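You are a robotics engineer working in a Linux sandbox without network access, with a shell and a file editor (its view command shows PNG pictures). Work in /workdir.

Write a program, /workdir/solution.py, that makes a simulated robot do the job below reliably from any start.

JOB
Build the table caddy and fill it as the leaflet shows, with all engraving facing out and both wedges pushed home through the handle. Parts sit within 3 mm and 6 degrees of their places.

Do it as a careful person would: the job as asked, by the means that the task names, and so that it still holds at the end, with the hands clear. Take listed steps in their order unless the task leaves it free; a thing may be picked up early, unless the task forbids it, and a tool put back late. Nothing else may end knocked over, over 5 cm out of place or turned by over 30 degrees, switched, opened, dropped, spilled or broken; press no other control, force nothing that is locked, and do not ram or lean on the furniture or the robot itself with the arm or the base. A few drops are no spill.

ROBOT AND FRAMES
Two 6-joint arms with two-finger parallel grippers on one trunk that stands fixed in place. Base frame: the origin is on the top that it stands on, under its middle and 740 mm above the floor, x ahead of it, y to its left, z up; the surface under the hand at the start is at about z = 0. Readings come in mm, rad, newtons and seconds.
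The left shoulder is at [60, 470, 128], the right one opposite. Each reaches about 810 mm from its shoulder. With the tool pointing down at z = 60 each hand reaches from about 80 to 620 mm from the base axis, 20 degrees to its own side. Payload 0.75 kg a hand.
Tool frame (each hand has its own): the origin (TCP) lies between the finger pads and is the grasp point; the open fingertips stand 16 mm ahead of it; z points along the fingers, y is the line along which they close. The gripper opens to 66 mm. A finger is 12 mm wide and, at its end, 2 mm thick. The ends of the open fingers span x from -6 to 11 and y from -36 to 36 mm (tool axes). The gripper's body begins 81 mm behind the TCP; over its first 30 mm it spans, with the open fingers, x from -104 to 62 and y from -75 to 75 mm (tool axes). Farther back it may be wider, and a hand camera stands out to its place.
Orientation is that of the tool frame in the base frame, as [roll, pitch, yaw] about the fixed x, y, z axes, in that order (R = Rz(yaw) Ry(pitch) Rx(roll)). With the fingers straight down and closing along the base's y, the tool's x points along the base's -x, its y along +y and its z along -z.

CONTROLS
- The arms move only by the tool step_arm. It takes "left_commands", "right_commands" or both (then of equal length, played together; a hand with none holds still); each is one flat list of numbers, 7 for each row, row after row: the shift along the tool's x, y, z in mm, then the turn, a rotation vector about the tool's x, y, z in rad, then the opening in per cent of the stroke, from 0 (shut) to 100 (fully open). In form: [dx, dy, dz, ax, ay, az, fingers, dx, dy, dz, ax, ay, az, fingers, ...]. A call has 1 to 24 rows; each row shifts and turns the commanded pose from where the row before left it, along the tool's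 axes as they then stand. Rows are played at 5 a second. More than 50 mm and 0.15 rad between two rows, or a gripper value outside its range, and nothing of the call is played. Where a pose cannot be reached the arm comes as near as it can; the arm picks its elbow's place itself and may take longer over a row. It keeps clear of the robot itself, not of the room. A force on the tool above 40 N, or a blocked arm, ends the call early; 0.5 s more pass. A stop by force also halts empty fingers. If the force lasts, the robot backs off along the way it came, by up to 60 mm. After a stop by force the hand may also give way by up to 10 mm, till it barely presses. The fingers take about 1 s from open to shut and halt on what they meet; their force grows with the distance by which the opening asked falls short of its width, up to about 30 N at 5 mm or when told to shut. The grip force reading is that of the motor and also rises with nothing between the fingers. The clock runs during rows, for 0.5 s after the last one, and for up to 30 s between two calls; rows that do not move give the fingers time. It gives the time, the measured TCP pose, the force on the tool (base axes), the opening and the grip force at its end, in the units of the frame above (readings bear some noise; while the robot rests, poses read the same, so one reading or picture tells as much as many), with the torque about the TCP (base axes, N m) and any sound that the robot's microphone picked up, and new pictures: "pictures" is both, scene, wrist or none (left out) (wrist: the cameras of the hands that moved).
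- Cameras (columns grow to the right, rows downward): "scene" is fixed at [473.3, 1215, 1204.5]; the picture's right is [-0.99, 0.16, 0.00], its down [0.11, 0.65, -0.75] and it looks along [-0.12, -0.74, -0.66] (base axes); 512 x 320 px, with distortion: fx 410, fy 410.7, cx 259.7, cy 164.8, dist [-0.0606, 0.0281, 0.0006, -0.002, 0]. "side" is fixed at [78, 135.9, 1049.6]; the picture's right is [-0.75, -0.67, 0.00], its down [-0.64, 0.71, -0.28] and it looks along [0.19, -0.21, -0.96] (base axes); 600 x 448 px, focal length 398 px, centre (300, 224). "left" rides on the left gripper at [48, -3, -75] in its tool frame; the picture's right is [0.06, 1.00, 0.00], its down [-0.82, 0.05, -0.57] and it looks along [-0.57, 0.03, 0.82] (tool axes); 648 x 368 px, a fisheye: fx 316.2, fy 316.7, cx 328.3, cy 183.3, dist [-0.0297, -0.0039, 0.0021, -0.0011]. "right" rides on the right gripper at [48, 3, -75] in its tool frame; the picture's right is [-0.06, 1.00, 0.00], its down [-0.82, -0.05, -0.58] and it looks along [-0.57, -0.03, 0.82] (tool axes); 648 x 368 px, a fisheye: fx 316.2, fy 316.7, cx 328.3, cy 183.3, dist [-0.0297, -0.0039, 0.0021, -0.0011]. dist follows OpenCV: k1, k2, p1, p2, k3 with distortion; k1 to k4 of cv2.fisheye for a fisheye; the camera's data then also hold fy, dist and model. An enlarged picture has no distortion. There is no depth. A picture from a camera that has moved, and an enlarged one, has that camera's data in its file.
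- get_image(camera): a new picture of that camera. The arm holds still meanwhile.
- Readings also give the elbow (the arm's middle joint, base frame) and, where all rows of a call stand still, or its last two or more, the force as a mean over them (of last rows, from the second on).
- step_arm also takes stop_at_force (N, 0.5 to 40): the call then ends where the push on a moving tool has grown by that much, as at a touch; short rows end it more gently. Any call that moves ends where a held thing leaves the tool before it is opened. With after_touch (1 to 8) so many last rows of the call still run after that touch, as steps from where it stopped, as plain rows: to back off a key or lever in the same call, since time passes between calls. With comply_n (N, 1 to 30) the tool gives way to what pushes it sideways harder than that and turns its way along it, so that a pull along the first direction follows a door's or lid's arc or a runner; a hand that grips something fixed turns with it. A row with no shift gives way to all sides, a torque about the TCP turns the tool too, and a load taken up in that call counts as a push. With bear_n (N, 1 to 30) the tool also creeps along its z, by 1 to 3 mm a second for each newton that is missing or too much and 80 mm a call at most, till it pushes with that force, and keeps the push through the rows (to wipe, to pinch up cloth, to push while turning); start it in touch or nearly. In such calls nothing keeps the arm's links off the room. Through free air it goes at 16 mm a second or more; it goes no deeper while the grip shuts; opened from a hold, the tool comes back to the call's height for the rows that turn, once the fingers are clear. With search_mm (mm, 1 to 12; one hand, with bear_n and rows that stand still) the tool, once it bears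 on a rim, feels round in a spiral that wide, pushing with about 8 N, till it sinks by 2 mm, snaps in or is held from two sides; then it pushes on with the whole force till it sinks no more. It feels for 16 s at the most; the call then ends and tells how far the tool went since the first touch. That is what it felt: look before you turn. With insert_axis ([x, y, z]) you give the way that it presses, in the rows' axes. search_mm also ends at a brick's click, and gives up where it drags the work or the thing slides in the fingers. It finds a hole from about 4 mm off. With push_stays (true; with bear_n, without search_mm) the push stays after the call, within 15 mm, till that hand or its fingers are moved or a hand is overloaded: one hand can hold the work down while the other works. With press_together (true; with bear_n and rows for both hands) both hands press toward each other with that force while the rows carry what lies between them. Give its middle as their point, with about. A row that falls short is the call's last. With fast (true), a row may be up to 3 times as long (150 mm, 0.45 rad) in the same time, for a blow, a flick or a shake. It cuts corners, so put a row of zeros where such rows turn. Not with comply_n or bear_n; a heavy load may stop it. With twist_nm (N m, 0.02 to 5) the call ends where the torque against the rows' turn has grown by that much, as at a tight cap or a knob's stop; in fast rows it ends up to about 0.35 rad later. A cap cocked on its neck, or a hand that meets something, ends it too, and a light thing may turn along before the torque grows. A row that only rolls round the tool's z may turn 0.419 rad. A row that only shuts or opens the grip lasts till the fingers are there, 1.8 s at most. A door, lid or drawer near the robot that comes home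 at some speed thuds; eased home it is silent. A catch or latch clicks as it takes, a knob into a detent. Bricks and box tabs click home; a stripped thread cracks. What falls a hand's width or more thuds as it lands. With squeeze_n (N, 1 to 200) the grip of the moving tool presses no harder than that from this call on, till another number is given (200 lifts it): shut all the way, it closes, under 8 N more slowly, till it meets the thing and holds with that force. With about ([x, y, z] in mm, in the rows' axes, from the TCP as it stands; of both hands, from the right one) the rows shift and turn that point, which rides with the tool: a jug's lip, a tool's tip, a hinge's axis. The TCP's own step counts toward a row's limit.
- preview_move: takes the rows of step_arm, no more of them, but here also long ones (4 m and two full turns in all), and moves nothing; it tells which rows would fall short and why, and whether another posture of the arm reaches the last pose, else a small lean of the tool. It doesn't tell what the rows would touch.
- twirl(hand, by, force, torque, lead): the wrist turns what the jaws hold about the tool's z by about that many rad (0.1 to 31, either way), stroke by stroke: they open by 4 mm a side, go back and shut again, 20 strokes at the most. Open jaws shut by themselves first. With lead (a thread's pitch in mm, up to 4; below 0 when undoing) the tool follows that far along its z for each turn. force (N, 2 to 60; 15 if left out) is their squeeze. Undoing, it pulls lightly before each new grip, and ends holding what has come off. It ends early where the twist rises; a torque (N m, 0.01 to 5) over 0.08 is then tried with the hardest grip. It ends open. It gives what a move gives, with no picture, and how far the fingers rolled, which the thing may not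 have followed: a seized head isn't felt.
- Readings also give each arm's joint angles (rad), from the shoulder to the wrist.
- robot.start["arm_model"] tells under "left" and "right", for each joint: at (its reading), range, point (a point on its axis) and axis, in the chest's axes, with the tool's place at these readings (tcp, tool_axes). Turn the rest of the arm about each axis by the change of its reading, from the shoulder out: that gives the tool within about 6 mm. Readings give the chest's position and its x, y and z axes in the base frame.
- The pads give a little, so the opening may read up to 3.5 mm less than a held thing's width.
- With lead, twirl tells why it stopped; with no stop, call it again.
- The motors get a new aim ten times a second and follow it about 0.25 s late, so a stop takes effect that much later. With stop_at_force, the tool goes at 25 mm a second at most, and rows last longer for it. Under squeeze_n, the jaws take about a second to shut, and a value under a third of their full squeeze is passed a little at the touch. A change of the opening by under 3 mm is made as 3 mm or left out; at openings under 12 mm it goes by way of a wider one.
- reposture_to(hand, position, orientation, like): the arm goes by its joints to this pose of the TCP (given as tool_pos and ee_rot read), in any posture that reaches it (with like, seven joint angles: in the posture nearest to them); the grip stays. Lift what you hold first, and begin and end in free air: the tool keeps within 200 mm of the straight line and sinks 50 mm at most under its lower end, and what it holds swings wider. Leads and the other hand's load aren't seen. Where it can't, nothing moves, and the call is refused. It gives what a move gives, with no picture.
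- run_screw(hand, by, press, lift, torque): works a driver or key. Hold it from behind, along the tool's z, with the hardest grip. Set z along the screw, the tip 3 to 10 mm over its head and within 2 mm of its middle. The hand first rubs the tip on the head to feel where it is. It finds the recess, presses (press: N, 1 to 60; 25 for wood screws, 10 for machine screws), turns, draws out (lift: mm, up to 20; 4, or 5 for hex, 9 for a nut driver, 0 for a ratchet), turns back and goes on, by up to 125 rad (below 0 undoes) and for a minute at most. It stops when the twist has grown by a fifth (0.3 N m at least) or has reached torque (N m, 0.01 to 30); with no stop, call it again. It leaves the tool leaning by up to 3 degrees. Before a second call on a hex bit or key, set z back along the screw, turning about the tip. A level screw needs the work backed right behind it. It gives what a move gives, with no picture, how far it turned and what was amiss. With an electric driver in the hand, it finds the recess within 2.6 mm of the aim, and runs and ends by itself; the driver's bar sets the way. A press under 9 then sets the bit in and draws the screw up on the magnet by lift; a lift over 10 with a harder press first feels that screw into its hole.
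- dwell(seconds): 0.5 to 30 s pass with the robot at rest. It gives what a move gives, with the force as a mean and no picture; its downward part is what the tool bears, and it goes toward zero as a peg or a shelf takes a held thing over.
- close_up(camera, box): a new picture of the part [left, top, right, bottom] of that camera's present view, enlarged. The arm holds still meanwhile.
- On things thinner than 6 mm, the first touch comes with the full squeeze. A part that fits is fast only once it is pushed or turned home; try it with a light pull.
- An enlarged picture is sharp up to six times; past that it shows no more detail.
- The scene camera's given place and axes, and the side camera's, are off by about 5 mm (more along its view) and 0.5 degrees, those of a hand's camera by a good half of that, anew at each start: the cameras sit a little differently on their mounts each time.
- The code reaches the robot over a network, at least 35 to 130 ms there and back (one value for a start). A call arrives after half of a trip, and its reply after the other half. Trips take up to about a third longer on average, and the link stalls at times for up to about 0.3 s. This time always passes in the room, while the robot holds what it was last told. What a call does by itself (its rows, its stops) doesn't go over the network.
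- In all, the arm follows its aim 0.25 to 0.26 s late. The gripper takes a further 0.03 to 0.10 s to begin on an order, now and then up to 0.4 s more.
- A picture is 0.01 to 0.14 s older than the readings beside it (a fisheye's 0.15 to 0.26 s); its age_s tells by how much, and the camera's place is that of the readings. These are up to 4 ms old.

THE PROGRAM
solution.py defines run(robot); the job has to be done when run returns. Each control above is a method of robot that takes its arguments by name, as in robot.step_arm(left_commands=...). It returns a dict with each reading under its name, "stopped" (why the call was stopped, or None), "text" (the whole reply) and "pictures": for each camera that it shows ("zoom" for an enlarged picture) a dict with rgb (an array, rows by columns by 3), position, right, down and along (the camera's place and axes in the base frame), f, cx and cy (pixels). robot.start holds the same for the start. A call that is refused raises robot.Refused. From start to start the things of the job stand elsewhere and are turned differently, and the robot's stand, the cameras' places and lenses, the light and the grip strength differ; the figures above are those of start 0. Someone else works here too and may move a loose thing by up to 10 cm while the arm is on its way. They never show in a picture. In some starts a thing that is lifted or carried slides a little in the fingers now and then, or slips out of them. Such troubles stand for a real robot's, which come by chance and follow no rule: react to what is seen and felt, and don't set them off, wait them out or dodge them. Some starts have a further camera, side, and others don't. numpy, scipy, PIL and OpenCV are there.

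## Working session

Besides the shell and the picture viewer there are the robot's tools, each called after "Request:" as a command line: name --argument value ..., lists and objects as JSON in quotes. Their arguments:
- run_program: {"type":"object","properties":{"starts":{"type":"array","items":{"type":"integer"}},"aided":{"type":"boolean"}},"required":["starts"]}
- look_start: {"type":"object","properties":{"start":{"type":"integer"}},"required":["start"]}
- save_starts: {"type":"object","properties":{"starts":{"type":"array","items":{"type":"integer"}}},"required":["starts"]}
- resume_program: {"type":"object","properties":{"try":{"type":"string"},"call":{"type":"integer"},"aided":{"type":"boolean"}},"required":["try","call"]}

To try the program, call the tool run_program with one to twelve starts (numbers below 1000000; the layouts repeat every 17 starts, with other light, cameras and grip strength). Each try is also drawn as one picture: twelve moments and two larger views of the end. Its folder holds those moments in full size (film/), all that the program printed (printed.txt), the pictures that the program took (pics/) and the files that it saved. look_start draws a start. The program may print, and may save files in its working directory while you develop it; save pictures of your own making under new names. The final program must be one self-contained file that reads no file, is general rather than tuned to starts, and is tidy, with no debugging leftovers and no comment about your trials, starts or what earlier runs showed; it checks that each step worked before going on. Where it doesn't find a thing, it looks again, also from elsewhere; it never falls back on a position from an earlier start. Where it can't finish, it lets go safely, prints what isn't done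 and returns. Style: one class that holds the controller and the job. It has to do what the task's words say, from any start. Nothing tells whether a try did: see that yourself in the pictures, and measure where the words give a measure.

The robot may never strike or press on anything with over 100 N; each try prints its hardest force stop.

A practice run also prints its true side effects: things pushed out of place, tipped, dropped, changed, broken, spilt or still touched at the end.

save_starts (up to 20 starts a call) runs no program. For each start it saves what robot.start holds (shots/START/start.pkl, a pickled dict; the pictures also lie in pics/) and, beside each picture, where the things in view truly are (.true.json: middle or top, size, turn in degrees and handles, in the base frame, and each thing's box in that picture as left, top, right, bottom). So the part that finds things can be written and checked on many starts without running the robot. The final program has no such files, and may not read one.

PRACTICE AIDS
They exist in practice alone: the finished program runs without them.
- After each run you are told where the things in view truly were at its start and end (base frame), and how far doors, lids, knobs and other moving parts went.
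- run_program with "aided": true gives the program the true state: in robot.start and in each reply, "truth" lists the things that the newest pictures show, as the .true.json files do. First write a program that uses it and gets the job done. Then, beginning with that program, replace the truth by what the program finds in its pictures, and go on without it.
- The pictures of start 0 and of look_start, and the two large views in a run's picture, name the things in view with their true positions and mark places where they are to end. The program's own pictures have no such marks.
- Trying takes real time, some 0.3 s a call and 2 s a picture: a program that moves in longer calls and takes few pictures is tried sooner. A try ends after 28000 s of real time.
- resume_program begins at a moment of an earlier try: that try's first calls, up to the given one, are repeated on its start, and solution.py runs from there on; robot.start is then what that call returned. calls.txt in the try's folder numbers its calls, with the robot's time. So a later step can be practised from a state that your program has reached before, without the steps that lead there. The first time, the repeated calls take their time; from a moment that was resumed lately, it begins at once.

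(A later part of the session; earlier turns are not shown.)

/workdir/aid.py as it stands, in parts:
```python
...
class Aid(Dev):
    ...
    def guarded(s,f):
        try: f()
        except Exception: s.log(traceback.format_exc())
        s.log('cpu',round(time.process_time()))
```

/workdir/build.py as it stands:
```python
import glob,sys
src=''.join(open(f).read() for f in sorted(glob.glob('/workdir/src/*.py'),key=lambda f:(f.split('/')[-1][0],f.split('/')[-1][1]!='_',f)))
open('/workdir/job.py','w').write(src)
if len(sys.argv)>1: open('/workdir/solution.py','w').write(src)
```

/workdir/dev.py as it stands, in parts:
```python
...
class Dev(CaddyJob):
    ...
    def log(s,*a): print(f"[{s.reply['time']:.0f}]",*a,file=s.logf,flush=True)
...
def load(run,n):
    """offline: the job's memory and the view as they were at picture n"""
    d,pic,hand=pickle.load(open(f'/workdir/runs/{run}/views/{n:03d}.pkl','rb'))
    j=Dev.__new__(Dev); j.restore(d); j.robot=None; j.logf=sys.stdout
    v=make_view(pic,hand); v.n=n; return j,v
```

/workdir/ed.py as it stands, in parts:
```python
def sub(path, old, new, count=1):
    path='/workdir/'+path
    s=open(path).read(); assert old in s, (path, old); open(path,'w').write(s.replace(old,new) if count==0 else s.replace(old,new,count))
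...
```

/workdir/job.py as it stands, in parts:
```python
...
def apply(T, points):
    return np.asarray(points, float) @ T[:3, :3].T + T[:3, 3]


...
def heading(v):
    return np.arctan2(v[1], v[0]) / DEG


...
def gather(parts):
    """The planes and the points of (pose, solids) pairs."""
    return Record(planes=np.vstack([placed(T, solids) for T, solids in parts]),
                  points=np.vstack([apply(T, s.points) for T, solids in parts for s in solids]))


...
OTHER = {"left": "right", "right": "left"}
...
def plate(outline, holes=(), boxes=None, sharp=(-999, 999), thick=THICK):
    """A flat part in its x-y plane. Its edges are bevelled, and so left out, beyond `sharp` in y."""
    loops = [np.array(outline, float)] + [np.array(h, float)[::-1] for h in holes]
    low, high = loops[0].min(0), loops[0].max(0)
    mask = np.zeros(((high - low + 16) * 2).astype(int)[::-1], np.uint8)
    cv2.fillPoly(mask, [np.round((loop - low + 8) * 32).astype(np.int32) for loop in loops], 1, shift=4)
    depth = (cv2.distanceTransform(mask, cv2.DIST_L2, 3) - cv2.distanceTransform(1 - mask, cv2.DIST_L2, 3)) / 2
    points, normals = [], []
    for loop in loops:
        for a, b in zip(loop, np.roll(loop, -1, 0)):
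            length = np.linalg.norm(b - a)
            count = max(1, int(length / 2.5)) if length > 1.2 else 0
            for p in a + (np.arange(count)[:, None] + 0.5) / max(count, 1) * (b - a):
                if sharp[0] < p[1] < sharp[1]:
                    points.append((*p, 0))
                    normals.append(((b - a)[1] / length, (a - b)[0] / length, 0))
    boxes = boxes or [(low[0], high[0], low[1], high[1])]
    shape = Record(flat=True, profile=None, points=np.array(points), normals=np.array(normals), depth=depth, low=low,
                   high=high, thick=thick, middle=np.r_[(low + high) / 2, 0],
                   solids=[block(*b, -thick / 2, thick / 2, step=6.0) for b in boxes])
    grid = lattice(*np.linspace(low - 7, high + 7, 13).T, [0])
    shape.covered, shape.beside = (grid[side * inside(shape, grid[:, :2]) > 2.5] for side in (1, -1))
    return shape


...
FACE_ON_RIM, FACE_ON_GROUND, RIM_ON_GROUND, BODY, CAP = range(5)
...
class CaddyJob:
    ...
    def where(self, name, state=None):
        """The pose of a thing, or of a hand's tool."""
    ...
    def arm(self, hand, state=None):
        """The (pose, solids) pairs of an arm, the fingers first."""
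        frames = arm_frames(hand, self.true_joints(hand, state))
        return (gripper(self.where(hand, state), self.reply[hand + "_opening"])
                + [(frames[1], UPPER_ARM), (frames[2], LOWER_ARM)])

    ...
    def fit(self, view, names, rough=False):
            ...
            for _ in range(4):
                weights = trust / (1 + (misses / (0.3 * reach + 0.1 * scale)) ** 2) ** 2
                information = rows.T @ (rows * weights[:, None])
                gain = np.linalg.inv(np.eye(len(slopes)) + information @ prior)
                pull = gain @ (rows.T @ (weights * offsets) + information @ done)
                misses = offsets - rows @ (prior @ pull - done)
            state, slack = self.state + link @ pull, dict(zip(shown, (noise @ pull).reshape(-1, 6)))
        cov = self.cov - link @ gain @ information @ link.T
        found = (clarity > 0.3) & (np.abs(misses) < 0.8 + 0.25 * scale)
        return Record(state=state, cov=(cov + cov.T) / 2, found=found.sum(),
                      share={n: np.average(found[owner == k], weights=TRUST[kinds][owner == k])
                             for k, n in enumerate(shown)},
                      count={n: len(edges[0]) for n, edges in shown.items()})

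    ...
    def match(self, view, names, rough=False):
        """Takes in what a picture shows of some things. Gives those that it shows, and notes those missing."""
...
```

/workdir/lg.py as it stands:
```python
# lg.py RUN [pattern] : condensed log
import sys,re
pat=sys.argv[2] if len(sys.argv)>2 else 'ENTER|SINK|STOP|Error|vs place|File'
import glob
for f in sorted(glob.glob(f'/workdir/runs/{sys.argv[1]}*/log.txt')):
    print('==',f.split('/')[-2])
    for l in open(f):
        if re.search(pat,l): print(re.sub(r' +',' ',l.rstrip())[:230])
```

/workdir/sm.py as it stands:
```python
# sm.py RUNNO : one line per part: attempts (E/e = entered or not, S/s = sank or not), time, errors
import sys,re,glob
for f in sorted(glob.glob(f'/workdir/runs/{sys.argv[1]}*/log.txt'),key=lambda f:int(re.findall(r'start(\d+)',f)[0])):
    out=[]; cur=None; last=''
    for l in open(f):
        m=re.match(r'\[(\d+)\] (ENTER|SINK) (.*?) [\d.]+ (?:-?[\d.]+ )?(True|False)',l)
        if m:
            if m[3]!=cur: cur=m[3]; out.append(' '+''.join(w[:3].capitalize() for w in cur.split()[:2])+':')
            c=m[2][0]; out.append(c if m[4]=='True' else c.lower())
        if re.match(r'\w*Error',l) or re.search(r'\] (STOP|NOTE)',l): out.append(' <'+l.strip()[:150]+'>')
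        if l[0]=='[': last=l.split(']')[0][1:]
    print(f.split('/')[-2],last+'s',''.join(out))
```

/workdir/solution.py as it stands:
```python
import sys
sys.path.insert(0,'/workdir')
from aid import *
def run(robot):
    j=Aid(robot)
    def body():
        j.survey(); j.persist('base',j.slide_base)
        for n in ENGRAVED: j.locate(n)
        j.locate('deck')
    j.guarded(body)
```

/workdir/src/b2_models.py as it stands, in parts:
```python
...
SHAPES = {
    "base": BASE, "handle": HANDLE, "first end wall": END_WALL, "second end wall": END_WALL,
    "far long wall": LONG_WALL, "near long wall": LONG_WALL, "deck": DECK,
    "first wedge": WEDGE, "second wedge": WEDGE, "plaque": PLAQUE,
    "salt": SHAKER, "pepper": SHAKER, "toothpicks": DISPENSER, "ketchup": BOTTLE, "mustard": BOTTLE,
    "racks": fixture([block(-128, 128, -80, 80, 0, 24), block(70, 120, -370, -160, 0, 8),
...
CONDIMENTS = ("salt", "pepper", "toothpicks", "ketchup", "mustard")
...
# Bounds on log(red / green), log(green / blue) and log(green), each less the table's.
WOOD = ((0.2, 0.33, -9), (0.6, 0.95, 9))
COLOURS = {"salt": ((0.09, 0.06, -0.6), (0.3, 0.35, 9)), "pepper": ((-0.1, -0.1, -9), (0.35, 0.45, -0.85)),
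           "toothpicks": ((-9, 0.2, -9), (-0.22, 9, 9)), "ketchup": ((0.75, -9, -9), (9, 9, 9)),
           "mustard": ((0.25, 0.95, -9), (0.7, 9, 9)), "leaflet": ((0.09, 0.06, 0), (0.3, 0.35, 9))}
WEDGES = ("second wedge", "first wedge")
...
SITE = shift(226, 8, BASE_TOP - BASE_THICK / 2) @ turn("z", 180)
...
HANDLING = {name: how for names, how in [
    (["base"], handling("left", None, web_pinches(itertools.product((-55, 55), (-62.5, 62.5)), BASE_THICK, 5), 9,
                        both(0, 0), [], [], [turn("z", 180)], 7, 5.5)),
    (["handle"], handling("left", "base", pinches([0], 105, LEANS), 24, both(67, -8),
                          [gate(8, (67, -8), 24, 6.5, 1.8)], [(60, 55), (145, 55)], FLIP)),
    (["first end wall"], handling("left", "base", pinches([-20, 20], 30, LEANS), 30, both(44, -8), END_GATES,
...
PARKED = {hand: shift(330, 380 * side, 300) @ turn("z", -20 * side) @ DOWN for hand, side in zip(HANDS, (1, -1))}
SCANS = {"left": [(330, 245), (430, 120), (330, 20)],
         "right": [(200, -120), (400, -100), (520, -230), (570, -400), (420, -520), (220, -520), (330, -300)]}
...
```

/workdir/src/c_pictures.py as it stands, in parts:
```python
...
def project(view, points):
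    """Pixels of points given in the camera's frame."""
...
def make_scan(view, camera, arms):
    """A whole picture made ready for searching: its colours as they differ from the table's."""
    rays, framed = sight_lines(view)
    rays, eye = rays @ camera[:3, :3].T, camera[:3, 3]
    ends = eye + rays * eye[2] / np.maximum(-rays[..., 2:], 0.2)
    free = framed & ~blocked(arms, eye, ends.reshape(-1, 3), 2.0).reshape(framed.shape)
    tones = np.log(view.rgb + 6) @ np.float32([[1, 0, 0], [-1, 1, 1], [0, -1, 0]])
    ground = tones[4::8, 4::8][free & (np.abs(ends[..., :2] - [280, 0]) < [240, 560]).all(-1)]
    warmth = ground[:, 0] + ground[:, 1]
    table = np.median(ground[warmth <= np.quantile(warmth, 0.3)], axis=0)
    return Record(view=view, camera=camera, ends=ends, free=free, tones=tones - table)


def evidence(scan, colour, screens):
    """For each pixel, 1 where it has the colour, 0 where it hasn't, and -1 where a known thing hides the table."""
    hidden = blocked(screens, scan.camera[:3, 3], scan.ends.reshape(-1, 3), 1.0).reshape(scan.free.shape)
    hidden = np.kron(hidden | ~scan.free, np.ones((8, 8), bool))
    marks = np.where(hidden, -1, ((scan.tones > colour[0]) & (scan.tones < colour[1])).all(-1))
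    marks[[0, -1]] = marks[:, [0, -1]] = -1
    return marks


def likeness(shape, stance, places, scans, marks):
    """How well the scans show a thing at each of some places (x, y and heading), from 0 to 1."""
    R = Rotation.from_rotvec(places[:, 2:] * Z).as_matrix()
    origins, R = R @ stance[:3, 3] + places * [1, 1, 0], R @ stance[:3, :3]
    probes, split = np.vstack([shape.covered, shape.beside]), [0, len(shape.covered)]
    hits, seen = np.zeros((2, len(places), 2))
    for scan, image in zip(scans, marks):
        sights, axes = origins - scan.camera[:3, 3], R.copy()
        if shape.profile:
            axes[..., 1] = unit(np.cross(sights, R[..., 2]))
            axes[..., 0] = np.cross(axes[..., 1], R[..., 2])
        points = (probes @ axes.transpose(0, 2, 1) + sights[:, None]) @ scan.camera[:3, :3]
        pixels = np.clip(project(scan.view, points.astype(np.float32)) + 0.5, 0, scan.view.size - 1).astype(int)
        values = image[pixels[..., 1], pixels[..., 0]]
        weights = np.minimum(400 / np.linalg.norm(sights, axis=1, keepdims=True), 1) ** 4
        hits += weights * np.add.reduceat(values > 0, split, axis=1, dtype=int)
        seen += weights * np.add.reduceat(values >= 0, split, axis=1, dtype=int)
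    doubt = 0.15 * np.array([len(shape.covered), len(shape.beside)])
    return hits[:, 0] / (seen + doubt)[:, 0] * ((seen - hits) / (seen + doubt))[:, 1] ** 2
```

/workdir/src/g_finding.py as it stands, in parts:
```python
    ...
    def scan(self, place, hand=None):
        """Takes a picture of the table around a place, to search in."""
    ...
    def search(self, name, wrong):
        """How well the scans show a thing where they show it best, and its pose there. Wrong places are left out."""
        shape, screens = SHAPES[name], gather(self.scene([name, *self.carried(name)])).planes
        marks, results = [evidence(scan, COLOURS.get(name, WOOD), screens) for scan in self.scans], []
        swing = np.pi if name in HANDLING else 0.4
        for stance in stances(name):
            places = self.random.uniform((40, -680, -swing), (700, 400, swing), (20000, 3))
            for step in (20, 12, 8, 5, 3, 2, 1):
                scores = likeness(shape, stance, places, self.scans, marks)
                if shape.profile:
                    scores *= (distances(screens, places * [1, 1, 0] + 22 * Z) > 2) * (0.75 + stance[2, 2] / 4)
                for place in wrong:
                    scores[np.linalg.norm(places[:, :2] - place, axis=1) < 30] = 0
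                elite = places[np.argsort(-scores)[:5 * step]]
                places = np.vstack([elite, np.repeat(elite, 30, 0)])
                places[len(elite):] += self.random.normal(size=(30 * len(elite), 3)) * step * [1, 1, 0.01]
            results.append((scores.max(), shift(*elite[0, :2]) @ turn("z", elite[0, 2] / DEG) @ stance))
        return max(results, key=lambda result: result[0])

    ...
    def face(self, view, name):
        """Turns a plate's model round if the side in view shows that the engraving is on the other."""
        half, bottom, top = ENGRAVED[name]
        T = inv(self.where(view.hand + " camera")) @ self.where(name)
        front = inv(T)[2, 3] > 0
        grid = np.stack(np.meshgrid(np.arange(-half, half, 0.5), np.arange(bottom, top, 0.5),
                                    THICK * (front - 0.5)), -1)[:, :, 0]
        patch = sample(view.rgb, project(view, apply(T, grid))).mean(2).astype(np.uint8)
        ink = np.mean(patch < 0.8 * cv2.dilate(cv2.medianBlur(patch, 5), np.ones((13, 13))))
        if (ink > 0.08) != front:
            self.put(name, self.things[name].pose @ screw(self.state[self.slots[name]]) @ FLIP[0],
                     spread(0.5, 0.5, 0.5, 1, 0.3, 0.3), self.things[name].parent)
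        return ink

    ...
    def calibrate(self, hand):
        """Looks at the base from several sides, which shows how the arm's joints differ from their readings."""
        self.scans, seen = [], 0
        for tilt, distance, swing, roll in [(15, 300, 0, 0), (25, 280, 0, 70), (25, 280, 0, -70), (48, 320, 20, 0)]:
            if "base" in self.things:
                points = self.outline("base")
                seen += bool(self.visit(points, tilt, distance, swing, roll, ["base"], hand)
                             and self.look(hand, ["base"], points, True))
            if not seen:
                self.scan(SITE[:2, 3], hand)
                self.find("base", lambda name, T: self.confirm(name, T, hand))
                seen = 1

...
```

View /workdir/v/a.png

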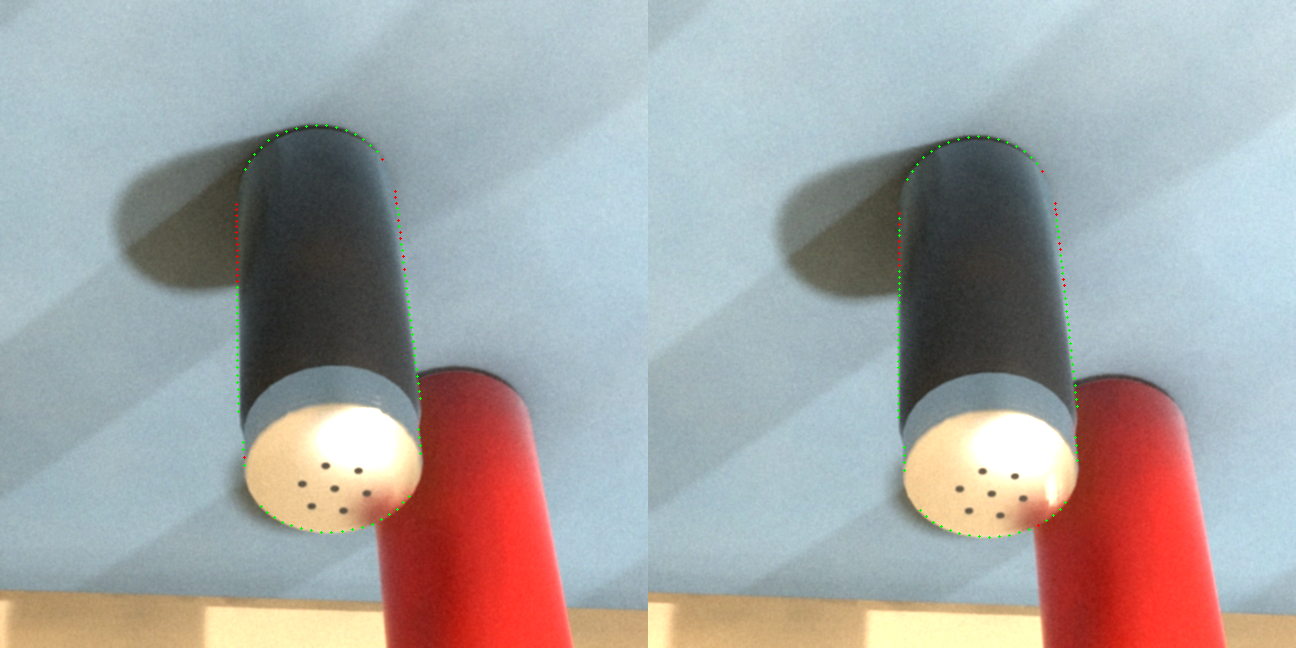

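```bash
cd /workdir && cat ed.py | head -30; cat > e1.py <<'E'
from ed import *
G='src/g_finding.py'; H='src/h_job.py'
sub(D,"found = (clarity > 0.3) & (np.abs(misses) < 0.8 + 0.25 * scale)","found = (clarity > 0.3) & (np.abs(misses) < 0.8 + np.where(kinds < BODY, 0.25, 0.55) * scale)")
sub(M,"WOOD = ((0.2, 0.33, -9), (0.6, 0.95, 9))","WOOD = ((0.03, 0.33, -9), (0.6, 0.95, 9))")
sub(M,'"mustard": ((0.25, 0.95, -9)','"mustard": ((0.08, 0.95, -9)')
sub(M,'"salt": ((0.09, 0.06, -0.6)','"salt": ((0.07, 0.06, -0.6)')
sub(M,'"leaflet": ((0.09, 0.06, 0)','"leaflet": ((0.07, 0.06, 0)')
sub(M,"(-62.5, 62.5)","(-63.2, 63.2)")
sub(B,"np.linspace(low - 7, high + 7, 13).T","np.linspace(low - 7, high + 7, 10).T")
sub(C,"return Record(view=view, camera=camera, ends=ends, free=free, tones=tones - table)","return Record(camera=camera, ends=ends, free=free, tones=tones - table, focal=view.focal, centre=view.centre,\n                  size=view.size, fisheye=view.fisheye)")
sub(C,"pixels = np.clip(project(scan.view, points.astype(np.float32)) + 0.5, 0, scan.view.size - 1).astype(int)","pixels = np.clip(project(scan, points.astype(np.float32)) + 0.5, 0, scan.size - 1).astype(np.int16)")
sub(C,"    return marks\n","    return marks.astype(np.int8)\n")
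sub(G,"""            places = self.random.uniform((40, -680, -swing), (700, 400, swing), (20000, 3))
""","""            places = self.random.uniform((40, -680, -swing), (700, 400, swing), (count, 3))
""")
sub(G,"        swing = np.pi if name in HANDLING else 0.4\n","        swing, count = np.pi if name in HANDLING else 0.4, 20000 if name in (*CONDIMENTS, *WEDGES) else 6000\n")
sub(G,"(ink > 0.08)","(ink > 0.17)")
sub(G,"""                self.scan(SITE[:2, 3], hand)
""","""                for place in SCANS["base"]:
                    self.scan(place, hand)
""")
sub(M,'SCANS = {"left": [(330, 245), (430, 120), (330, 20)],','SCANS = {"base": [(215, -100), (220, 0)], "left": [(330, 245), (430, 120), (330, 20)],')
E
python3 e1.py && python3 build.py && cat > t2.py <<'E'
from dev import *
import re,glob,resource
# offline: redo the searches of run 039 on its own scans
for st in (1,8,13,11,2):
    run=f'039_start{st}'; scans=[]; 
    lines=open(f'runs/{run}/log.txt').read().split('\n')
    seen=set()
    for l in lines:
        m=re.match(r'\[\d+\] scan (\d+)',l)
        if m:
            j,v=load(run,int(m[1])); own=j.arm(v.hand)
            scans.append(make_scan(v,j.where(v.hand+' camera'),gather(own[:2]+own[3:]+j.arm(OTHER[v.hand])).planes))
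        m=re.match(r'\[\d+\] SEARCH (\w+) (.*?) (\d+) [\d.]+s',l)
        if m and m[1] not in seen:
            seen.add(m[1]); j.scans=scans[-int(m[3]):]; j.missing=set()
            t=time.process_time(); sc,T=j.search(m[1],[])
            print(st,m[1],'was',m[2],'now',round(sc,2),apply(T,SHAPES[m[1]].middle).round(),round(heading(T[:3,0])),f'{time.process_time()-t:.1f}s')
print(resource.getrusage(0).ru_maxrss/1e3)
E
python3 t2.py
```

```text
def sub(path, old, new, count=1):
    path='/workdir/'+path
    s=open(path).read(); assert old in s, (path, old); open(path,'w').write(s.replace(old,new) if count==0 else s.replace(old,new,count))
def between(path, first, after, new):
    """replace from the text `first` up to (not including) the text `after`"""
    path='/workdir/'+path
    s=open(path).read(); a=s.index(first); b=s.index(after,a) if after else len(s); open(path,'w').write(s[:a]+new+s[b:])
A,B,M,C,D,E,F='src/a_geometry.py src/b_shapes.py src/b2_models.py src/c_pictures.py src/d_estimate.py src/e_motion.py src/f_handling.py'.split()
1 base was 0.22 [409.  19.   5.] -71 up now 0.65 [222.  32.   5.] -93 0.3s
1 racks was 0.7 [307. 296.   0.] -1 up now 0.7 [307. 298.   0.] -1 0.3s
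1 leaflet was 0.59 [548.  79.   0.] 0 up now 0.61 [551.  91.   0.] 0 0.7s
1 deck was 0.35 [ 267. -306.   22.] -89 up now 0.81 [ 270. -241.   22.] -92 2.1s
1 mustard was 0.6 [ 507. -187.   73.] -71 up now 0.59 [ 501. -186.   73.] 44 2.6s
1 ketchup was 0.88 [ 504. -325.   73.] -4 up now 0.87 [ 505. -326.   73.] -71 2.7s
1 toothpicks was 0.39 [ 107. -142.   43.] -164 up now 0.41 [ 107. -142.   43.] 54 2.6s
1 pepper was 0.84 [ 394. -267.   44.] 114 up now 0.85 [ 394. -268.   44.] -48 3.1s
1 salt was 0.81 [ 466. -460.   44.] 154 up now 0.84 [ 463. -468.   44.] -143 2.7s
8 base was 0.32 [146. -64.   5.] 51 up now 0.57 [203. -53.   5.] 147 0.2s
13 base was 0.59 [246. -59.   5.] -72 up now 0.6 [249. -54.   5.] -71 0.2s
13 racks was 0.72 [357. 246.   0.] -2 up now 0.7 [355. 242.   0.] 0 0.3s
13 leaflet was 0.68 [616. -42.   0.] 0 up now 0.65 [619. -42.   0.] 0 0.7s
11 base was 0.65 [213.  43.   5.] -127 up now 0.65 [210.  43.   5.] -127 0.2s
11 racks was 0.72 [311. 291.   0.] -1 up now 0.72 [311. 291.   0.] -1 0.3s
11 leaflet was 0.64 [542.  64.   0.] -5 up now 0.63 [540.  65.   0.] -4 0.7s
11 deck was 0.69 [ 262. -243.   22.] -90 up now 0.8 [ 266. -241.   22.] 87 1.8s
11 mustard was 0.82 [ 371. -221.   73.] -167 up now 0.83 [ 372. -223.   73.] -127 2.0s
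11 ketchup was 0.82 [ 606. -357.   73.] 124 up now 0.8 [ 606. -357.   73.] -105 2.2s
11 toothpicks was 0.67 [ 427. -402.   43.] -139 up now 0.63 [ 431. -402.   43.] 69 2.1s
11 pepper was 0.73 [ 540. -404.   44.] 66 up now 0.69 [ 541. -404.   44.] 143 2.2s
11 salt was 0.84 [ 333. -497.   44.] 44 up now 0.84 [ 332. -499.   44.] -73 3.9s
2 base was 0.51 [ 237. -106.    5.] 175 up now 0.53 [239. -98.   5.] -7 0.2s
2 racks was 0.7 [360. 237.   0.] -2 up now 0.71 [364. 236.   0.] -3 0.3s
2 leaflet was 0.58 [608.  22.   0.] 2 up now 0.59 [607.  17.   0.] 1 0.7s
2 deck was 0.53 [ 263. -256.   22.] -104 up now 0.66 [ 263. -254.   22.] -102 1.8s
2 mustard was 0.67 [ 452. -298.   73.] 138 up now 0.68 [ 451. -298.   73.] -31 2.0s
2 ketchup was 0.85 [ 426. -201.   73.] -44 up now 0.85 [ 427. -202.   73.] 129 2.1s
2 toothpicks was 0.78 [ 543. -488.   43.] 55 up now 0.77 [ 544. -488.   43.] -55 2.3s
2 pepper was 0.68 [ 514. -365.   44.] -33 up now 0.58 [ 513. -369.   44.] 48 2.3s
2 salt was 0.67 [ 197. -492.   44.] 46 up now 0.68 [ 199. -491.   44.] 48 2.1s
242.232
```

```bash
cd /workdir && cat > dev_all.py <<'E'
import sys
sys.path.insert(0,'/workdir')
from aid import *
def run(robot):
    j=Aid(robot)
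    j.guarded(j.do_job)
E
cp dev_all.py solution.py; df -h /workdir | tail -1; du -sh runs
```

```text
/dev/vda        252G  9.5G   72G  12% /
7.9G	runs
```

Request:
run_program --starts '[1,8,13,14,3,7]' --aided true

```text
start 1: the program ran to its end; ended at 2400 s after 1278 calls; force stops 0; side effects: none; picture: runs/040_start1/film.png
truly, at the start (base frame, mm): caddy base middle [211.0, 57.0, 5.0], turned -91.0 degrees; caddy end wall middle [190.0, 295.0, 40.0], turned -90.0 degrees; engraved caddy wall middle [300.0, 295.0, 37.0], turned -90.0 degrees; caddy end wall middle [245.0, 295.0, 40.0], turned -90.0 degrees; engraved caddy wall middle [355.0, 295.0, 37.0], turned -90.0 degrees; caddy handle middle [410.0, 295.0, 75.0], turned -90.0 degrees; ketchup bottle middle [502.0, -330.0, 73.0], turned -72.0 degrees; mustard bottle middle [496.0, -191.0, 73.0], turned 78.0 degrees; salt shaker middle [458.0, -467.0, 44.0], turned -108.0 degrees; pepper shaker middle [393.0, -265.0, 44.0], turned -115.0 degrees; toothpick dispenser middle [105.0, -142.0, 44.0], turned -102.0 degrees; caddy deck middle [265.0, -240.0, 23.0], turned -90.0 degrees; caddy wedge middle [395.0, 13.0, 24.0], turned -90.0 degrees; caddy wedge middle [395.0, -52.0, 24.0], turned -90.0 degrees; menu plaque middle [395.0, 100.0, 64.0], turned -90.0 degrees; caddy leaflet middle [549.0, 89.0, 133.0], turned -90.0 degrees
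truly, at the end (base frame, mm): caddy base middle [218.0, 11.0, 5.0], turned -177.0 degrees; caddy end wall middle [314.0, 16.0, 34.0], turned -87.0 degrees; engraved caddy wall middle [221.0, -45.0, 31.0], turned 3.0 degrees; caddy end wall middle [122.0, 6.0, 34.0], turned -87.0 degrees; engraved caddy wall middle [216.0, 67.0, 31.0], turned -177.0 degrees; caddy handle middle [218.0, 11.0, 69.0], turned 3.0 degrees; ketchup bottle middle [287.0, -15.0, 84.0], turned 25.0 degrees; mustard bottle middle [154.0, -22.0, 84.0], turned -25.0 degrees; salt shaker middle [284.0, 42.0, 55.0], turned -58.0 degrees; pepper shaker middle [152.0, 35.0, 55.0], turned -10.0 degrees; toothpick dispenser middle [220.0, -26.0, 54.0], turned -82.0 degrees; caddy deck middle [218.0, 11.0, 63.0], turned -177.0 degrees; caddy wedge middle [194.0, 10.0, 82.0], turned -87.0 degrees; caddy wedge middle [242.0, 13.0, 82.0], turned -87.0 degrees; menu plaque middle [355.0, 315.0, 64.0], turned -90.0 degrees; caddy leaflet middle [549.0, 89.0, 133.0], turned -90.0 degrees
Stopped, since the mustard isn't in its place. Not in place: mustard, plaque.

start 8: the program ran to its end; ended at 2281 s after 1249 calls; force stops 0; side effects: none; picture: runs/040_start8/film.png
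truly, at the start (base frame, mm): caddy base middle [214.0, -71.0, 5.0], turned -32.0 degrees; caddy end wall middle [240.0, 245.0, 40.0], turned -90.0 degrees; engraved caddy wall middle [350.0, 245.0, 37.0], turned -90.0 degrees; caddy end wall middle [295.0, 245.0, 40.0], turned -90.0 degrees; engraved caddy wall middle [405.0, 245.0, 37.0], turned -90.0 degrees; caddy handle middle [460.0, 245.0, 75.0], turned -90.0 degrees; ketchup bottle middle [427.0, -198.0, 73.0], turned -115.0 degrees; mustard bottle middle [561.0, -242.0, 73.0], turned 0.0 degrees; salt shaker middle [497.0, -388.0, 44.0], turned -108.0 degrees; pepper shaker middle [338.0, -531.0, 44.0], turned -107.0 degrees; toothpick dispenser middle [388.0, -316.0, 44.0], turned -14.0 degrees; caddy deck middle [236.0, -239.0, 19.0], turned -105.0 degrees; caddy wedge middle [445.0, -37.0, 24.0], turned -90.0 degrees; caddy wedge middle [445.0, -102.0, 24.0], turned -90.0 degrees; menu plaque middle [445.0, 50.0, 64.0], turned -90.0 degrees; caddy leaflet middle [599.0, 59.0, 133.0], turned -88.0 degrees
truly, at the end (base frame, mm): caddy base middle [230.0, 19.0, 5.0], turned 2.0 degrees; caddy end wall middle [326.0, 22.0, 34.0], turned -88.0 degrees; engraved caddy wall middle [232.0, -37.0, 31.0], turned 2.0 degrees; caddy end wall middle [134.0, 16.0, 34.0], turned -88.0 degrees; engraved caddy wall middle [228.0, 74.0, 31.0], turned -178.0 degrees; caddy handle middle [230.0, 19.0, 69.0], turned 2.0 degrees; ketchup bottle middle [298.0, -7.0, 84.0], turned 39.0 degrees; mustard bottle middle [561.0, -242.0, 73.0], turned 0.0 degrees; salt shaker middle [296.0, 48.0, 55.0], turned -72.0 degrees; pepper shaker middle [163.0, 46.0, 55.0], turned 46.0 degrees; toothpick dispenser middle [233.0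, -19.0, 54.0], turned 69.0 degrees; caddy deck middle [230.0, 19.0, 63.0], turned -178.0 degrees; caddy wedge middle [206.0, 19.0, 82.0], turned -88.0 degrees; caddy wedge middle [254.0, 21.0, 82.0], turned -88.0 degrees; menu plaque middle [405.0, 265.0, 64.0], turned -90.0 degrees
Stopped, since the ketchup isn't in its place. Not in place: ketchup, mustard, plaque.

start 13: the program ran to its end; ended at 2595 s after 1425 calls; force stops 0; side effects: none; picture: runs/040_start13/film.png
truly, at the start (base frame, mm): caddy base middle [256.0, -44.0, 5.0], turned 106.0 degrees; caddy end wall middle [240.0, 245.0, 40.0], turned -90.0 degrees; engraved caddy wall middle [350.0, 245.0, 37.0], turned -90.0 degrees; caddy end wall middle [295.0, 245.0, 40.0], turned -90.0 degrees; engraved caddy wall middle [405.0, 245.0, 37.0], turned -90.0 degrees; caddy handle middle [460.0, 245.0, 75.0], turned -90.0 degrees; ketchup bottle middle [459.0, -411.0, 73.0], turned 154.0 degrees; mustard bottle middle [417.0, -564.0, 21.0], turned 146.0 degrees; salt shaker middle [415.0, -329.0, 44.0], turned -177.0 degrees; pepper shaker middle [459.0, -570.0, 44.0], turned -15.0 degrees; toothpick dispenser middle [116.0, -261.0, 44.0], turned -95.0 degrees; caddy deck middle [315.0, -290.0, 23.0], turned -90.0 degrees; caddy wedge middle [445.0, -37.0, 24.0], turned -90.0 degrees; caddy wedge middle [445.0, -102.0, 24.0], turned -90.0 degrees; menu plaque middle [445.0, 50.0, 64.0], turned -90.0 degrees; caddy leaflet middle [613.0, -41.0, 133.0], turned -90.0 degrees
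truly, at the end (base frame, mm): caddy base middle [217.0, -2.0, 5.0], turned 177.0 degrees; caddy end wall middle [313.0, -7.0, 34.0], turned -93.0 degrees; engraved caddy wall middle [214.0, -57.0, 31.0], turned -3.0 degrees; caddy end wall middle [121.0, 3.0, 34.0], turned -93.0 degrees; engraved caddy wall middle [220.0, 55.0, 31.0], turned 177.0 degrees; caddy handle middle [217.0, -2.0, 69.0], turned -3.0 degrees; ketchup bottle middle [282.0, -35.0, 84.0], turned -90.0 degrees; mustard bottle middle [150.0, -27.0, 84.0], turned 135.0 degrees; salt shaker middle [285.0, 23.0, 55.0], turned -157.0 degrees; pepper shaker middle [153.0, 29.0, 55.0], turned 58.0 degrees; toothpick dispenser middle [216.0, -39.0, 54.0], turned 161.0 degrees; caddy deck middle [217.0, -2.0, 63.0], turned 177.0 degrees; caddy wedge middle [193.0, 1.0, 82.0], turned -93.0 degrees; caddy wedge middle [241.0, -2.0, 82.0], turned -93.0 degrees; menu plaque middle [405.0, 265.0, 64.0], turned -90.0 degrees
Stopped, since the mustard isn't in its place. Not in place: mustard, plaque.

start 14: the program ran to its end; ended at 271 s after 104 calls; force stops 0; side effects: none; picture: runs/040_start14/film.png
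truly, at the start (base frame, mm): caddy base middle [205.0, -32.0, 5.0], turned -122.0 degrees; caddy end wall middle [240.0, 245.0, 40.0], turned -90.0 degrees; engraved caddy wall middle [350.0, 245.0, 37.0], turned -90.0 degrees; caddy end wall middle [295.0, 245.0, 40.0], turned -90.0 degrees; engraved caddy wall middle [405.0, 245.0, 37.0], turned -90.0 degrees; caddy handle middle [460.0, 245.0, 75.0], turned -90.0 degrees; ketchup bottle middle [599.0, -408.0, 73.0], turned -123.0 degrees; mustard bottle middle [427.0, -210.0, 73.0], turned 170.0 degrees; salt shaker middle [516.0, -280.0, 44.0], turned -1.0 degrees; pepper shaker middle [292.0, -569.0, 44.0], turned 107.0 degrees; toothpick dispenser middle [267.0, -444.0, 44.0], turned -74.0 degrees; caddy deck middle [315.0, -290.0, 23.0], turned -90.0 degrees; caddy wedge middle [445.0, -37.0, 24.0], turned -90.0 degrees; caddy wedge middle [445.0, -102.0, 24.0], turned -90.0 degrees; menu plaque middle [445.0, 50.0, 64.0], turned -90.0 degrees; caddy leaflet middle [593.0, 41.0, 133.0], turned -95.0 degrees
truly, at the end (base frame, mm): caddy base middle [205.0, -32.0, 5.0], turned -122.0 degrees; caddy end wall middle [240.0, 245.0, 40.0], turned -90.0 degrees; engraved caddy wall middle [350.0, 245.0, 37.0], turned -90.0 degrees; caddy end wall middle [295.0, 245.0, 40.0], turned -90.0 degrees; engraved caddy wall middle [405.0, 245.0, 37.0], turned -90.0 degrees; caddy handle middle [460.0, 245.0, 75.0], turned -90.0 degrees; ketchup bottle middle [599.0, -408.0, 73.0], turned -123.0 degrees; mustard bottle middle [427.0, -210.0, 73.0], turned 170.0 degrees; salt shaker middle [516.0, -280.0, 44.0], turned -1.0 degrees; pepper shaker middle [292.0, -569.0, 44.0], turned 107.0 degrees; toothpick dispenser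 middle [267.0, -444.0, 44.0], turned -74.0 degrees; caddy deck middle [315.0, -290.0, 23.0], turned -90.0 degrees; caddy wedge middle [445.0, -37.0, 24.0], turned -90.0 degrees; caddy wedge middle [445.0, -102.0, 24.0], turned -90.0 degrees; menu plaque middle [445.0, 50.0, 64.0], turned -90.0 degrees
Stopped, since the toothpicks isn't found. Not in place: handle, first end wall, second end wall, near long wall, far long wall, deck, second wedge, first wedge, salt, pepper, toothpicks, ketchup, mustard, plaque.

start 3: the program ran to its end; ended at 1076 s after 446 calls; force stops 0; side effects: none; picture: runs/040_start3/film.png
truly, at the start (base frame, mm): caddy base middle [194.0, -79.0, 5.0], turned -29.0 degrees; caddy end wall middle [190.0, 195.0, 40.0], turned -90.0 degrees; engraved caddy wall middle [300.0, 195.0, 37.0], turned -90.0 degrees; caddy end wall middle [245.0, 195.0, 40.0], turned -90.0 degrees; engraved caddy wall middle [355.0, 195.0, 37.0], turned -90.0 degrees; caddy handle middle [410.0, 195.0, 75.0], turned -90.0 degrees; ketchup bottle middle [201.0, -594.0, 73.0], turned -132.0 degrees; mustard bottle middle [383.0, -552.0, 73.0], turned 131.0 degrees; salt shaker middle [566.0, -514.0, 44.0], turned 27.0 degrees; pepper shaker middle [414.0, -239.0, 44.0], turned 66.0 degrees; toothpick dispenser middle [531.0, -310.0, 44.0], turned -9.0 degrees; caddy deck middle [265.0, -340.0, 23.0], turned -90.0 degrees; caddy wedge middle [395.0, -87.0, 24.0], turned -90.0 degrees; caddy wedge middle [395.0, -152.0, 24.0], turned -90.0 degrees; menu plaque middle [395.0, 0.0, 64.0], turned -90.0 degrees; folded orange t-shirt middle [279.0, 833.0, 52.0], turned -90.0 degrees
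truly, at the end (base frame, mm): caddy base middle [216.0, 8.0, 5.0], turned -3.0 degrees; caddy end wall middle [328.0, 7.0, 32.0], turned -93.0 degrees; engraved caddy wall middle [300.0, 195.0, 37.0], turned -90.0 degrees; caddy end wall middle [245.0, 195.0, 40.0], turned -90.0 degrees; engraved caddy wall middle [355.0, 195.0, 37.0], turned -90.0 degrees; caddy handle middle [215.0, 8.0, 69.0], turned -3.0 degrees; ketchup bottle middle [201.0, -594.0, 73.0], turned -132.0 degrees; mustard bottle middle [383.0, -552.0, 73.0], turned 131.0 degrees; salt shaker middle [566.0, -514.0, 44.0], turned 27.0 degrees; pepper shaker middle [414.0, -239.0, 44.0], turned 66.0 degrees; toothpick dispenser middle [531.0, -310.0, 44.0], turned -9.0 degrees; caddy deck middle [265.0, -340.0, 23.0], turned -90.0 degrees; caddy wedge middle [395.0, -87.0, 24.0], turned -90.0 degrees; caddy wedge middle [395.0, -152.0, 24.0], turned -90.0 degrees; menu plaque middle [395.0, 0.0, 64.0], turned -90.0 degrees
Stopped, since the first end wall isn't found. Not in place: first end wall, second end wall, near long wall, far long wall, deck, second wedge, first wedge, salt, pepper, toothpicks, ketchup, mustard, plaque.

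start 7: the program ran to its end; ended at 2236 s after 1178 calls; force stops 0; side effects: none; picture: runs/040_start7/film.png
truly, at the start (base frame, mm): caddy base middle [195.0, 27.0, 5.0], turned -22.0 degrees; caddy end wall middle [240.0, 295.0, 40.0], turned -90.0 degrees; engraved caddy wall middle [350.0, 295.0, 37.0], turned -90.0 degrees; caddy end wall middle [295.0, 295.0, 40.0], turned -90.0 degrees; engraved caddy wall middle [405.0, 295.0, 37.0], turned -90.0 degrees; caddy handle middle [460.0, 295.0, 75.0], turned -90.0 degrees; ketchup bottle middle [631.0, -218.0, 73.0], turned 4.0 degrees; mustard bottle middle [393.0, -60.0, 73.0], turned 88.0 degrees; salt shaker middle [488.0, -155.0, 44.0], turned -13.0 degrees; pepper shaker middle [195.0, -203.0, 44.0], turned -85.0 degrees; toothpick dispenser middle [413.0, -338.0, 44.0], turned -73.0 degrees; caddy deck middle [315.0, -240.0, 23.0], turned -90.0 degrees; caddy wedge middle [445.0, 13.0, 24.0], turned -90.0 degrees; caddy wedge middle [445.0, -52.0, 24.0], turned -90.0 degrees; menu plaque middle [445.0, 100.0, 64.0], turned -90.0 degrees; caddy leaflet middle [604.0, 106.0, 133.0], turned -92.0 degrees
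truly, at the end (base frame, mm): caddy base middle [218.0, 17.0, 5.0], turned 0.0 degrees; caddy end wall middle [314.0, 18.0, 34.0], turned -90.0 degrees; engraved caddy wall middle [219.0, -39.0, 31.0], turned 0.0 degrees; caddy end wall middle [122.0, 16.0, 34.0], turned -90.0 degrees; engraved caddy wall middle [218.0, 73.0, 31.0], turned -180.0 degrees; caddy handle middle [218.0, 17.0, 69.0], turned 0.0 degrees; ketchup bottle middle [285.0, -12.0, 84.0], turned 81.0 degrees; mustard bottle middle [152.0, -13.0, 84.0], turned 17.0 degrees; salt shaker middle [285.0, 45.0, 55.0], turned -40.0 degrees; pepper shaker middle [151.0, 45.0, 55.0], turned -11.0 degrees; toothpick dispenser middle [218.0, -19.0, 54.0], turned 4.0 degrees; caddy deck middle [218.0, 17.0, 63.0], turned -180.0 degrees; caddy wedge middle [194.0, 19.0, 82.0], turned -90.0 degrees; caddy wedge middle [242.0, 20.0, 82.0], turned -89.0 degrees; menu plaque middle [403.0, 314.0, 64.0], turned -90.0 degrees; caddy leaflet middle [604.0, 106.0, 133.0], turned -92.0 degrees
Stopped, since the mustard isn't in its place. Not in place: mustard, plaque.
```

```bash
cd /workdir; python3 sm.py 040 | cut -c1-1500; python3 lg.py 040 "vs place|INK|cpu" | cut -c1-110 | awk '/==/{print;next} /INK/{printf "%s ", $NF; next} /cpu/{print; next} {}'
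```

```text
040_start1 2400s  <[209] NOTE aside toothpicks> Too:ESS Han:EseES FirEnd:ES SecEnd:ES NeaLon:ESSeES FarLon:ESSES <[878] NOTE aside pepper> Pep:ESS Dec:ESS Pla:ESS SecWed:ESS FirWed:ESS Sal:ESS Pep:ESS Too:ESS Ket:ESS <[1716] NOTE not home ketchup>EsESS Mus:ESS <[1971] NOTE not home mustard>ESS <[2082] NOTE not home mustard>ESS <[2186] NOTE not home mustard>ESS <[2287] NOTE not home mustard>ESS <[2388] NOTE not home mustard>
040_start3 1076s  Han:ES <[348] STOP stopped in row 19 (left hand): the held thing left the tool; the commanded pose is now the measured one ["left joints allow a turn about th> <[348] NOTE the left arm was stopped: stopped in row 19 (left hand): the held thing left the tool; the commanded pose is now the measured one | step se> <[527] NOTE the first end wall isn't found | step fetch locate find> <[694] NOTE the first end wall isn't found | step fetch locate find> <[871] NOTE the first end wall isn't found | step fetch locate find> <[1074] NOTE the first end wall isn't found | step fetch locate find>
040_start7 2235s  <[163] NOTE aside mustard> Mus:ESS Han:eES FirEnd:ES SecEnd:ES NeaLon:ESSES FarLon:ESSES Dec:ESS Pla:ESS SecWed:ESS FirWed:ESS Sal:ESS <[1311] NOTE the pepper isn't where it was | step fetch pick pick close_on look> Pep:ESS Too:ESS Ket:ESS Mus:ESS <[1810] NOTE not home mustard>ESS <[1912] NOTE not home mustard>ESS <[2008] NOTE not home mustard>ESS <[2110] NOTE not home mustard>ESS <[2224] NOTE not home mustard>
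040_start8 2281s  Han:eES FirEnd:ES SecEnd:ES NeaLon:ESSES FarLon:ESSES Dec:EsESS Pla:eeESsESs <[1002] NOTE the plaque can't be set down | step set_down>ESSeeESS SecWed:ESS FirWed:ESS Sal:ESS Pep:EseeESS Too:eESS Ket:ESS <[1842] NOTE not home ketchup>ESS <[1949] NOTE not home ketchup>ESS <[2054] NOTE not home ketchup>ESS <[2160] NOTE not home ketchup>ESS <[2268] NOTE not home ketchup>
040_start13 2595s  Han:ES FirEnd:ES SecEnd:ES NeaLon:ESSES FarLon:ESSES <[757] NOTE aside salt> Sal:ESS Dec:ESS Pla:ESS SecWed:eESS FirWed:ESS Sal:ESS Pep:ESS Too:ESS Ket:ESS <[1657] NOTE not home ketchup>ESsESsESsESsESS Mus:ESS <[2115] NOTE not home mustard>ESsESS <[2262] NOTE not home mustard>ESS <[2372] NOTE not home mustard>ESS <[2482] NOTE not home mustard>ESS <[2584] NOTE not home mustard>
040_start14 271s 
== 040_start1
180.] 180.] -180.] 180.] -178.] -179.] 0.523 -179.] -179.] -179.] 0.513 -179.] -179.] -179.] -179.] -179.] -179.] -179.] 0.337 -179.] -179.] -179.] -179.] -179.] -179.] -179.] -179.] -179.] -179.] -179.] -179.] -179.] -179.] -179.] -179.] -179.] -179.] -179.] -178.] -178.] -178.] -178.] -178.] -178.] -177.] -177.] [2400] cpu 312
== 040_start13
178.] 179.] 178.] 0.51 178.] 178.] 178.] 0.509 178.] 178.] 178.] 178.] 178.] 178.] 178.] 0.337 178.] 178.] 179.] 179.] 179.] 178.] 178.] 178.] 179.] 179.] 179.] 179.] 179.] 179.] 179.] 179.] 178.] 178.] 177.] 177.] 176.] 176.] 175.] 175.] 175.] 175.] 175.] 175.] 176.] 176.] 176.] 176.] 177.] 177.] 177.] 177.] [2595] cpu 388
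== 040_start14
[271] cpu 60
== 040_start3
177.] [1076] cpu 236
== 040_start7
157.] 157.] 179.] 179.] 179.] 0.498 180.] 180.] 180.] 0.509 180.] 180.] 180.] 180.] 179.] 0.344 179.] 179.] 179.] 180.] 180.] 180.] 180.] 180.] 179.] 179.] 179.] 179.] 179.] 179.] 180.] 180.] 180.] 179.] 180.] 180.] -180.] 180.] -180.] -180.] [2235] cpu 281
== 040_start8
180.] -179.] 180.] 0.506 -180.] -180.] -180.] 0.504 -180.] -180.] -180.] -180.] -180.] -180.] 0.336 -179.] -179.] -179.] -179.] -179.] -179.] 0.342 -179.] -179.] -179.] -179.] -179.] -179.] -179.] -179.] -179.] -179.] -179.] -179.] -179.] -179.] -179.] -179.] -179.] -179.] -179.] -179.] -179.] -178.] -178.] [2281] cpu 306
```

```bash
cd /workdir && python3 lg.py 040 "vs place" | cut -c1-90; python3 lg.py 040_start14 "toothpicks" | head -30
```

```text
== 040_start1
[428] handle vs place [ 0.4 -0.5 0.2 -0.1 0.2 0.1]
[506] first end wall vs place [-0.2 -0. 0. 0.1 0. -0. ]
[610] second end wall vs place [ 0.1 0. 0. 0.1 0.3 -0. ]
[733] near long wall vs place [ 0.3 -0.9 -0.5 0.8 -0. -0.2]
[864] far long wall vs place [-0.2 -0.6 0.1 -0.1 0. 0. ]
[1019] deck vs place [-0.2 0. -0. 0.1 -0. 0.1]
[1182] second wedge vs place [ 0.7 -0.3 0.2 -0.5 -0.2 0.7]
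[1274] first wedge vs place [ 1.1 -0.5 -0.1 -0.6 -0.2 1.3]
[1374] salt vs place [-1.3 0.7 0.5 -0. 0.1 0.4]
[1491] pepper vs place [-1. 1.1 0.8 0. -0.3 -0. ]
[1616] toothpicks vs place [-0.5 1.3 -1.3 0.8 0.3 -0.3]
[1716] ketchup vs place [-0.5 1. 1.8 0. -0.2 0. ]
[1844] ketchup vs place [-0.6 1. 1.7 0.1 -0.1 -0.4]
[1971] mustard vs place [ 0. 1.5 2.1 0. -0.1 0.2]
[2082] mustard vs place [-0.7 1.6 1.9 -0.1 -0. 0.4]
[2186] mustard vs place [-0.2 -0.5 1.8 0.1 -0.2 0.4]
[2287] mustard vs place [-0.5 1.2 2. -0.3 0.2 0.1]
[2388] mustard vs place [ 0.4 1.1 2. -0.1 -0.2 -0.1]
== 040_start13
[361] handle vs place [ 0.3 -0.4 0.2 -0.1 -0. -0.1]
[444] first end wall vs place [-0.1 0. -0. 0.1 -0.3 -0.1]
[530] second end wall vs place [0.3 0.1 0.1 0.1 0.2 0. ]
[625] near long wall vs place [ 0.5 -0.7 0.3 -0.1 -0.1 -0.1]
[744] far long wall vs place [-0.3 -0.2 0.2 0. 0. -0.1]
[895] deck vs place [-0.1 0.4 0. -0. 0. 0.1]
[1075] second wedge vs place [ 0.9 0.1 -0.9 0. 0.1 0.7]
[1162] first wedge vs place [ 1.1 -0.1 -0.4 -0.3 0.1 0.4]
[1281] salt vs place [-0.4 -0.1 0.8 0.1 0.1 0.5]
[1424] pepper vs place [-1.4 1.5 1.7 0.4 0.7 -0.2]
[1545] toothpicks vs place [-0.7 2.4 -1.8 1.1 0.3 -0.1]
[1657] ketchup vs place [-0.5 0.8 1.8 -0.1 -0.2 0.1]
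[1972] ketchup vs place [-0.5 1.5 1.8 -0.1 0.1 -0.2]
[2115] mustard vs place [-0.7 0.5 2.1 -0.5 -0.4 -0.2]
[2262] mustard vs place [-0.2 -0.2 1.9 -0. -0.1 0.2]
[2372] mustard vs place [-0.1 1.2 1.9 -0.2 0. -0.1]
[2482] mustard vs place [-0.4 0.9 1.9 0.1 -0.1 0.3]
[2584] mustard vs place [-1. 0.8 1.8 -0.1 0.1 0.1]
== 040_start14
== 040_start3
[313] handle vs place [ 0.3 -0.4 0.2 -0.1 0.1 -0. ]
== 040_start7
[408] handle vs place [-0.2 -0.5 0.1 -0.1 -0. 0.1]
[502] first end wall vs place [-0.7 -0.4 0.2 0. 0.2 0.1]
[592] second end wall vs place [0.4 0.1 0. 0. 0.3 0. ]
[710] near long wall vs place [ 0.2 -0.6 -0.1 0.2 -0. -0.1]
[826] far long wall vs place [-0.3 -0.3 -0.2 0.2 0.1 -0. ]
[928] deck vs place [ 0.4 0.5 0.2 -0.1 0.1 0.1]
[1107] second wedge vs place [ 0.4 -0.5 -0. 0.2 -0.4 0.5]
[1185] first wedge vs place [-1.2 0.1 -0.6 -0.4 0. -0.6]
[1291] salt vs place [-0.4 0.8 1. 0. -0. 0.4]
[1450] pepper vs place [ 0.6 0.7 1. 0.7 0.4 -0. ]
[1562] toothpicks vs place [ 0.8 1. -1.5 1.3 0.2 -0.1]
[1683] ketchup vs place [ 0.1 1. 1.6 -0.5 -0.6 -0.3]
[1810] mustard vs place [ 0.6 -0.3 1.9 -0.1 -0.2 0. ]
[1912] mustard vs place [ 0.5 -1.3 1.9 -0.2 -0.2 0.4]
[2008] mustard vs place [-0.1 0.4 1.9 0. -0.1 0.2]
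[2110] mustard vs place [-0.2 0. 1.9 -0.1 -0.1 0.6]
[2224] mustard vs place [ 0.5 1.4 2. 0.2 -0.1 0.3]
== 040_start8
[413] handle vs place [-0.3 -0.4 0.1 -0.1 -0. -0. ]
[492] first end wall vs place [-0.2 -0.1 0.1 0.1 -0.1 -0.1]
[577] second end wall vs place [ 0. 0. 0.1 0.1 0.2 -0.1]
[674] near long wall vs place [ 0.3 -0.5 -0.5 0.9 0.1 0.1]
[794] far long wall vs place [-0.1 -0.5 -0.2 -0.1 -0.1 0.1]
[916] deck vs place [-0.2 -0.1 0. -0.1 0.1 0.2]
[1205] second wedge vs place [ 1. -0.3 0.4 0.2 0. 2.1]
[1284] first wedge vs place [ 1.1 -0.5 -0.6 0.5 0. 2.4]
[1384] salt vs place [-1. 0.1 1.5 -0.4 0.3 0.5]
[1594] pepper vs place [-0.5 -0.1 1.8 1. 0.5 0.2]
[1730] toothpicks vs place [-1.4 1. -0.5 1.2 -0.7 -0.2]
[1842] ketchup vs place [-0.9 -1.8 2. -0.4 -0.2 0. ]
[1949] ketchup vs place [-1. -1.3 1.9 -0.3 -0.2 -0.1]
[2054] ketchup vs place [-1.5 -0.9 2. -0.2 0.4 -0.5]
[2160] ketchup vs place [-1.5 -1. 2. -0.2 0.3 -0.4]
[2268] ketchup vs place [-1.7 -0.6 2.1 -0.3 0.5 -0.5]
== 040_start14
[139] SEARCH toothpicks 0.25 [ 289. -406. 13.] 72 lying 10 2.0s
[146] fit 26 right rough {'toothpicks': (0.06, 91)} 0.16s
[146] fit 26 right rough {'toothpicks': (0.04, 85)} 0.10s
[146] CONFIRM toothpicks False [ 288.7 -405.5 12.6] -107.9 tilt 90.0
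[154] SEARCH toothpicks 0.2 [ 309. -436. 13.] -4 lying 12 2.2s
[162] fit 29 right rough {'toothpicks': (0.03, 112)} 0.20s
[162] fit 29 right rough {'toothpicks': (0.13, 112)} 0.13s
[162] CONFIRM toothpicks False [ 309.1 -436.1 12.6] -3.9 tilt 90.0
[179] SEARCH toothpicks 0.2 [ 269. -441. 43.] -145 up 14 2.9s
[191] SEARCH toothpicks 0.2 [ 269. -441. 43.] -141 up 16 3.0s
[202] SEARCH toothpicks 0.2 [ 269. -441. 43.] 97 up 18 3.5s
[215] SEARCH toothpicks 0.2 [ 269. -441. 43.] 144 up 20 3.6s
[238] SEARCH toothpicks 0.2 [ 269. -441. 43.] -89 up 22 4.3s
[251] SEARCH toothpicks 0.2 [ 269. -441. 43.] -135 up 24 4.6s
```

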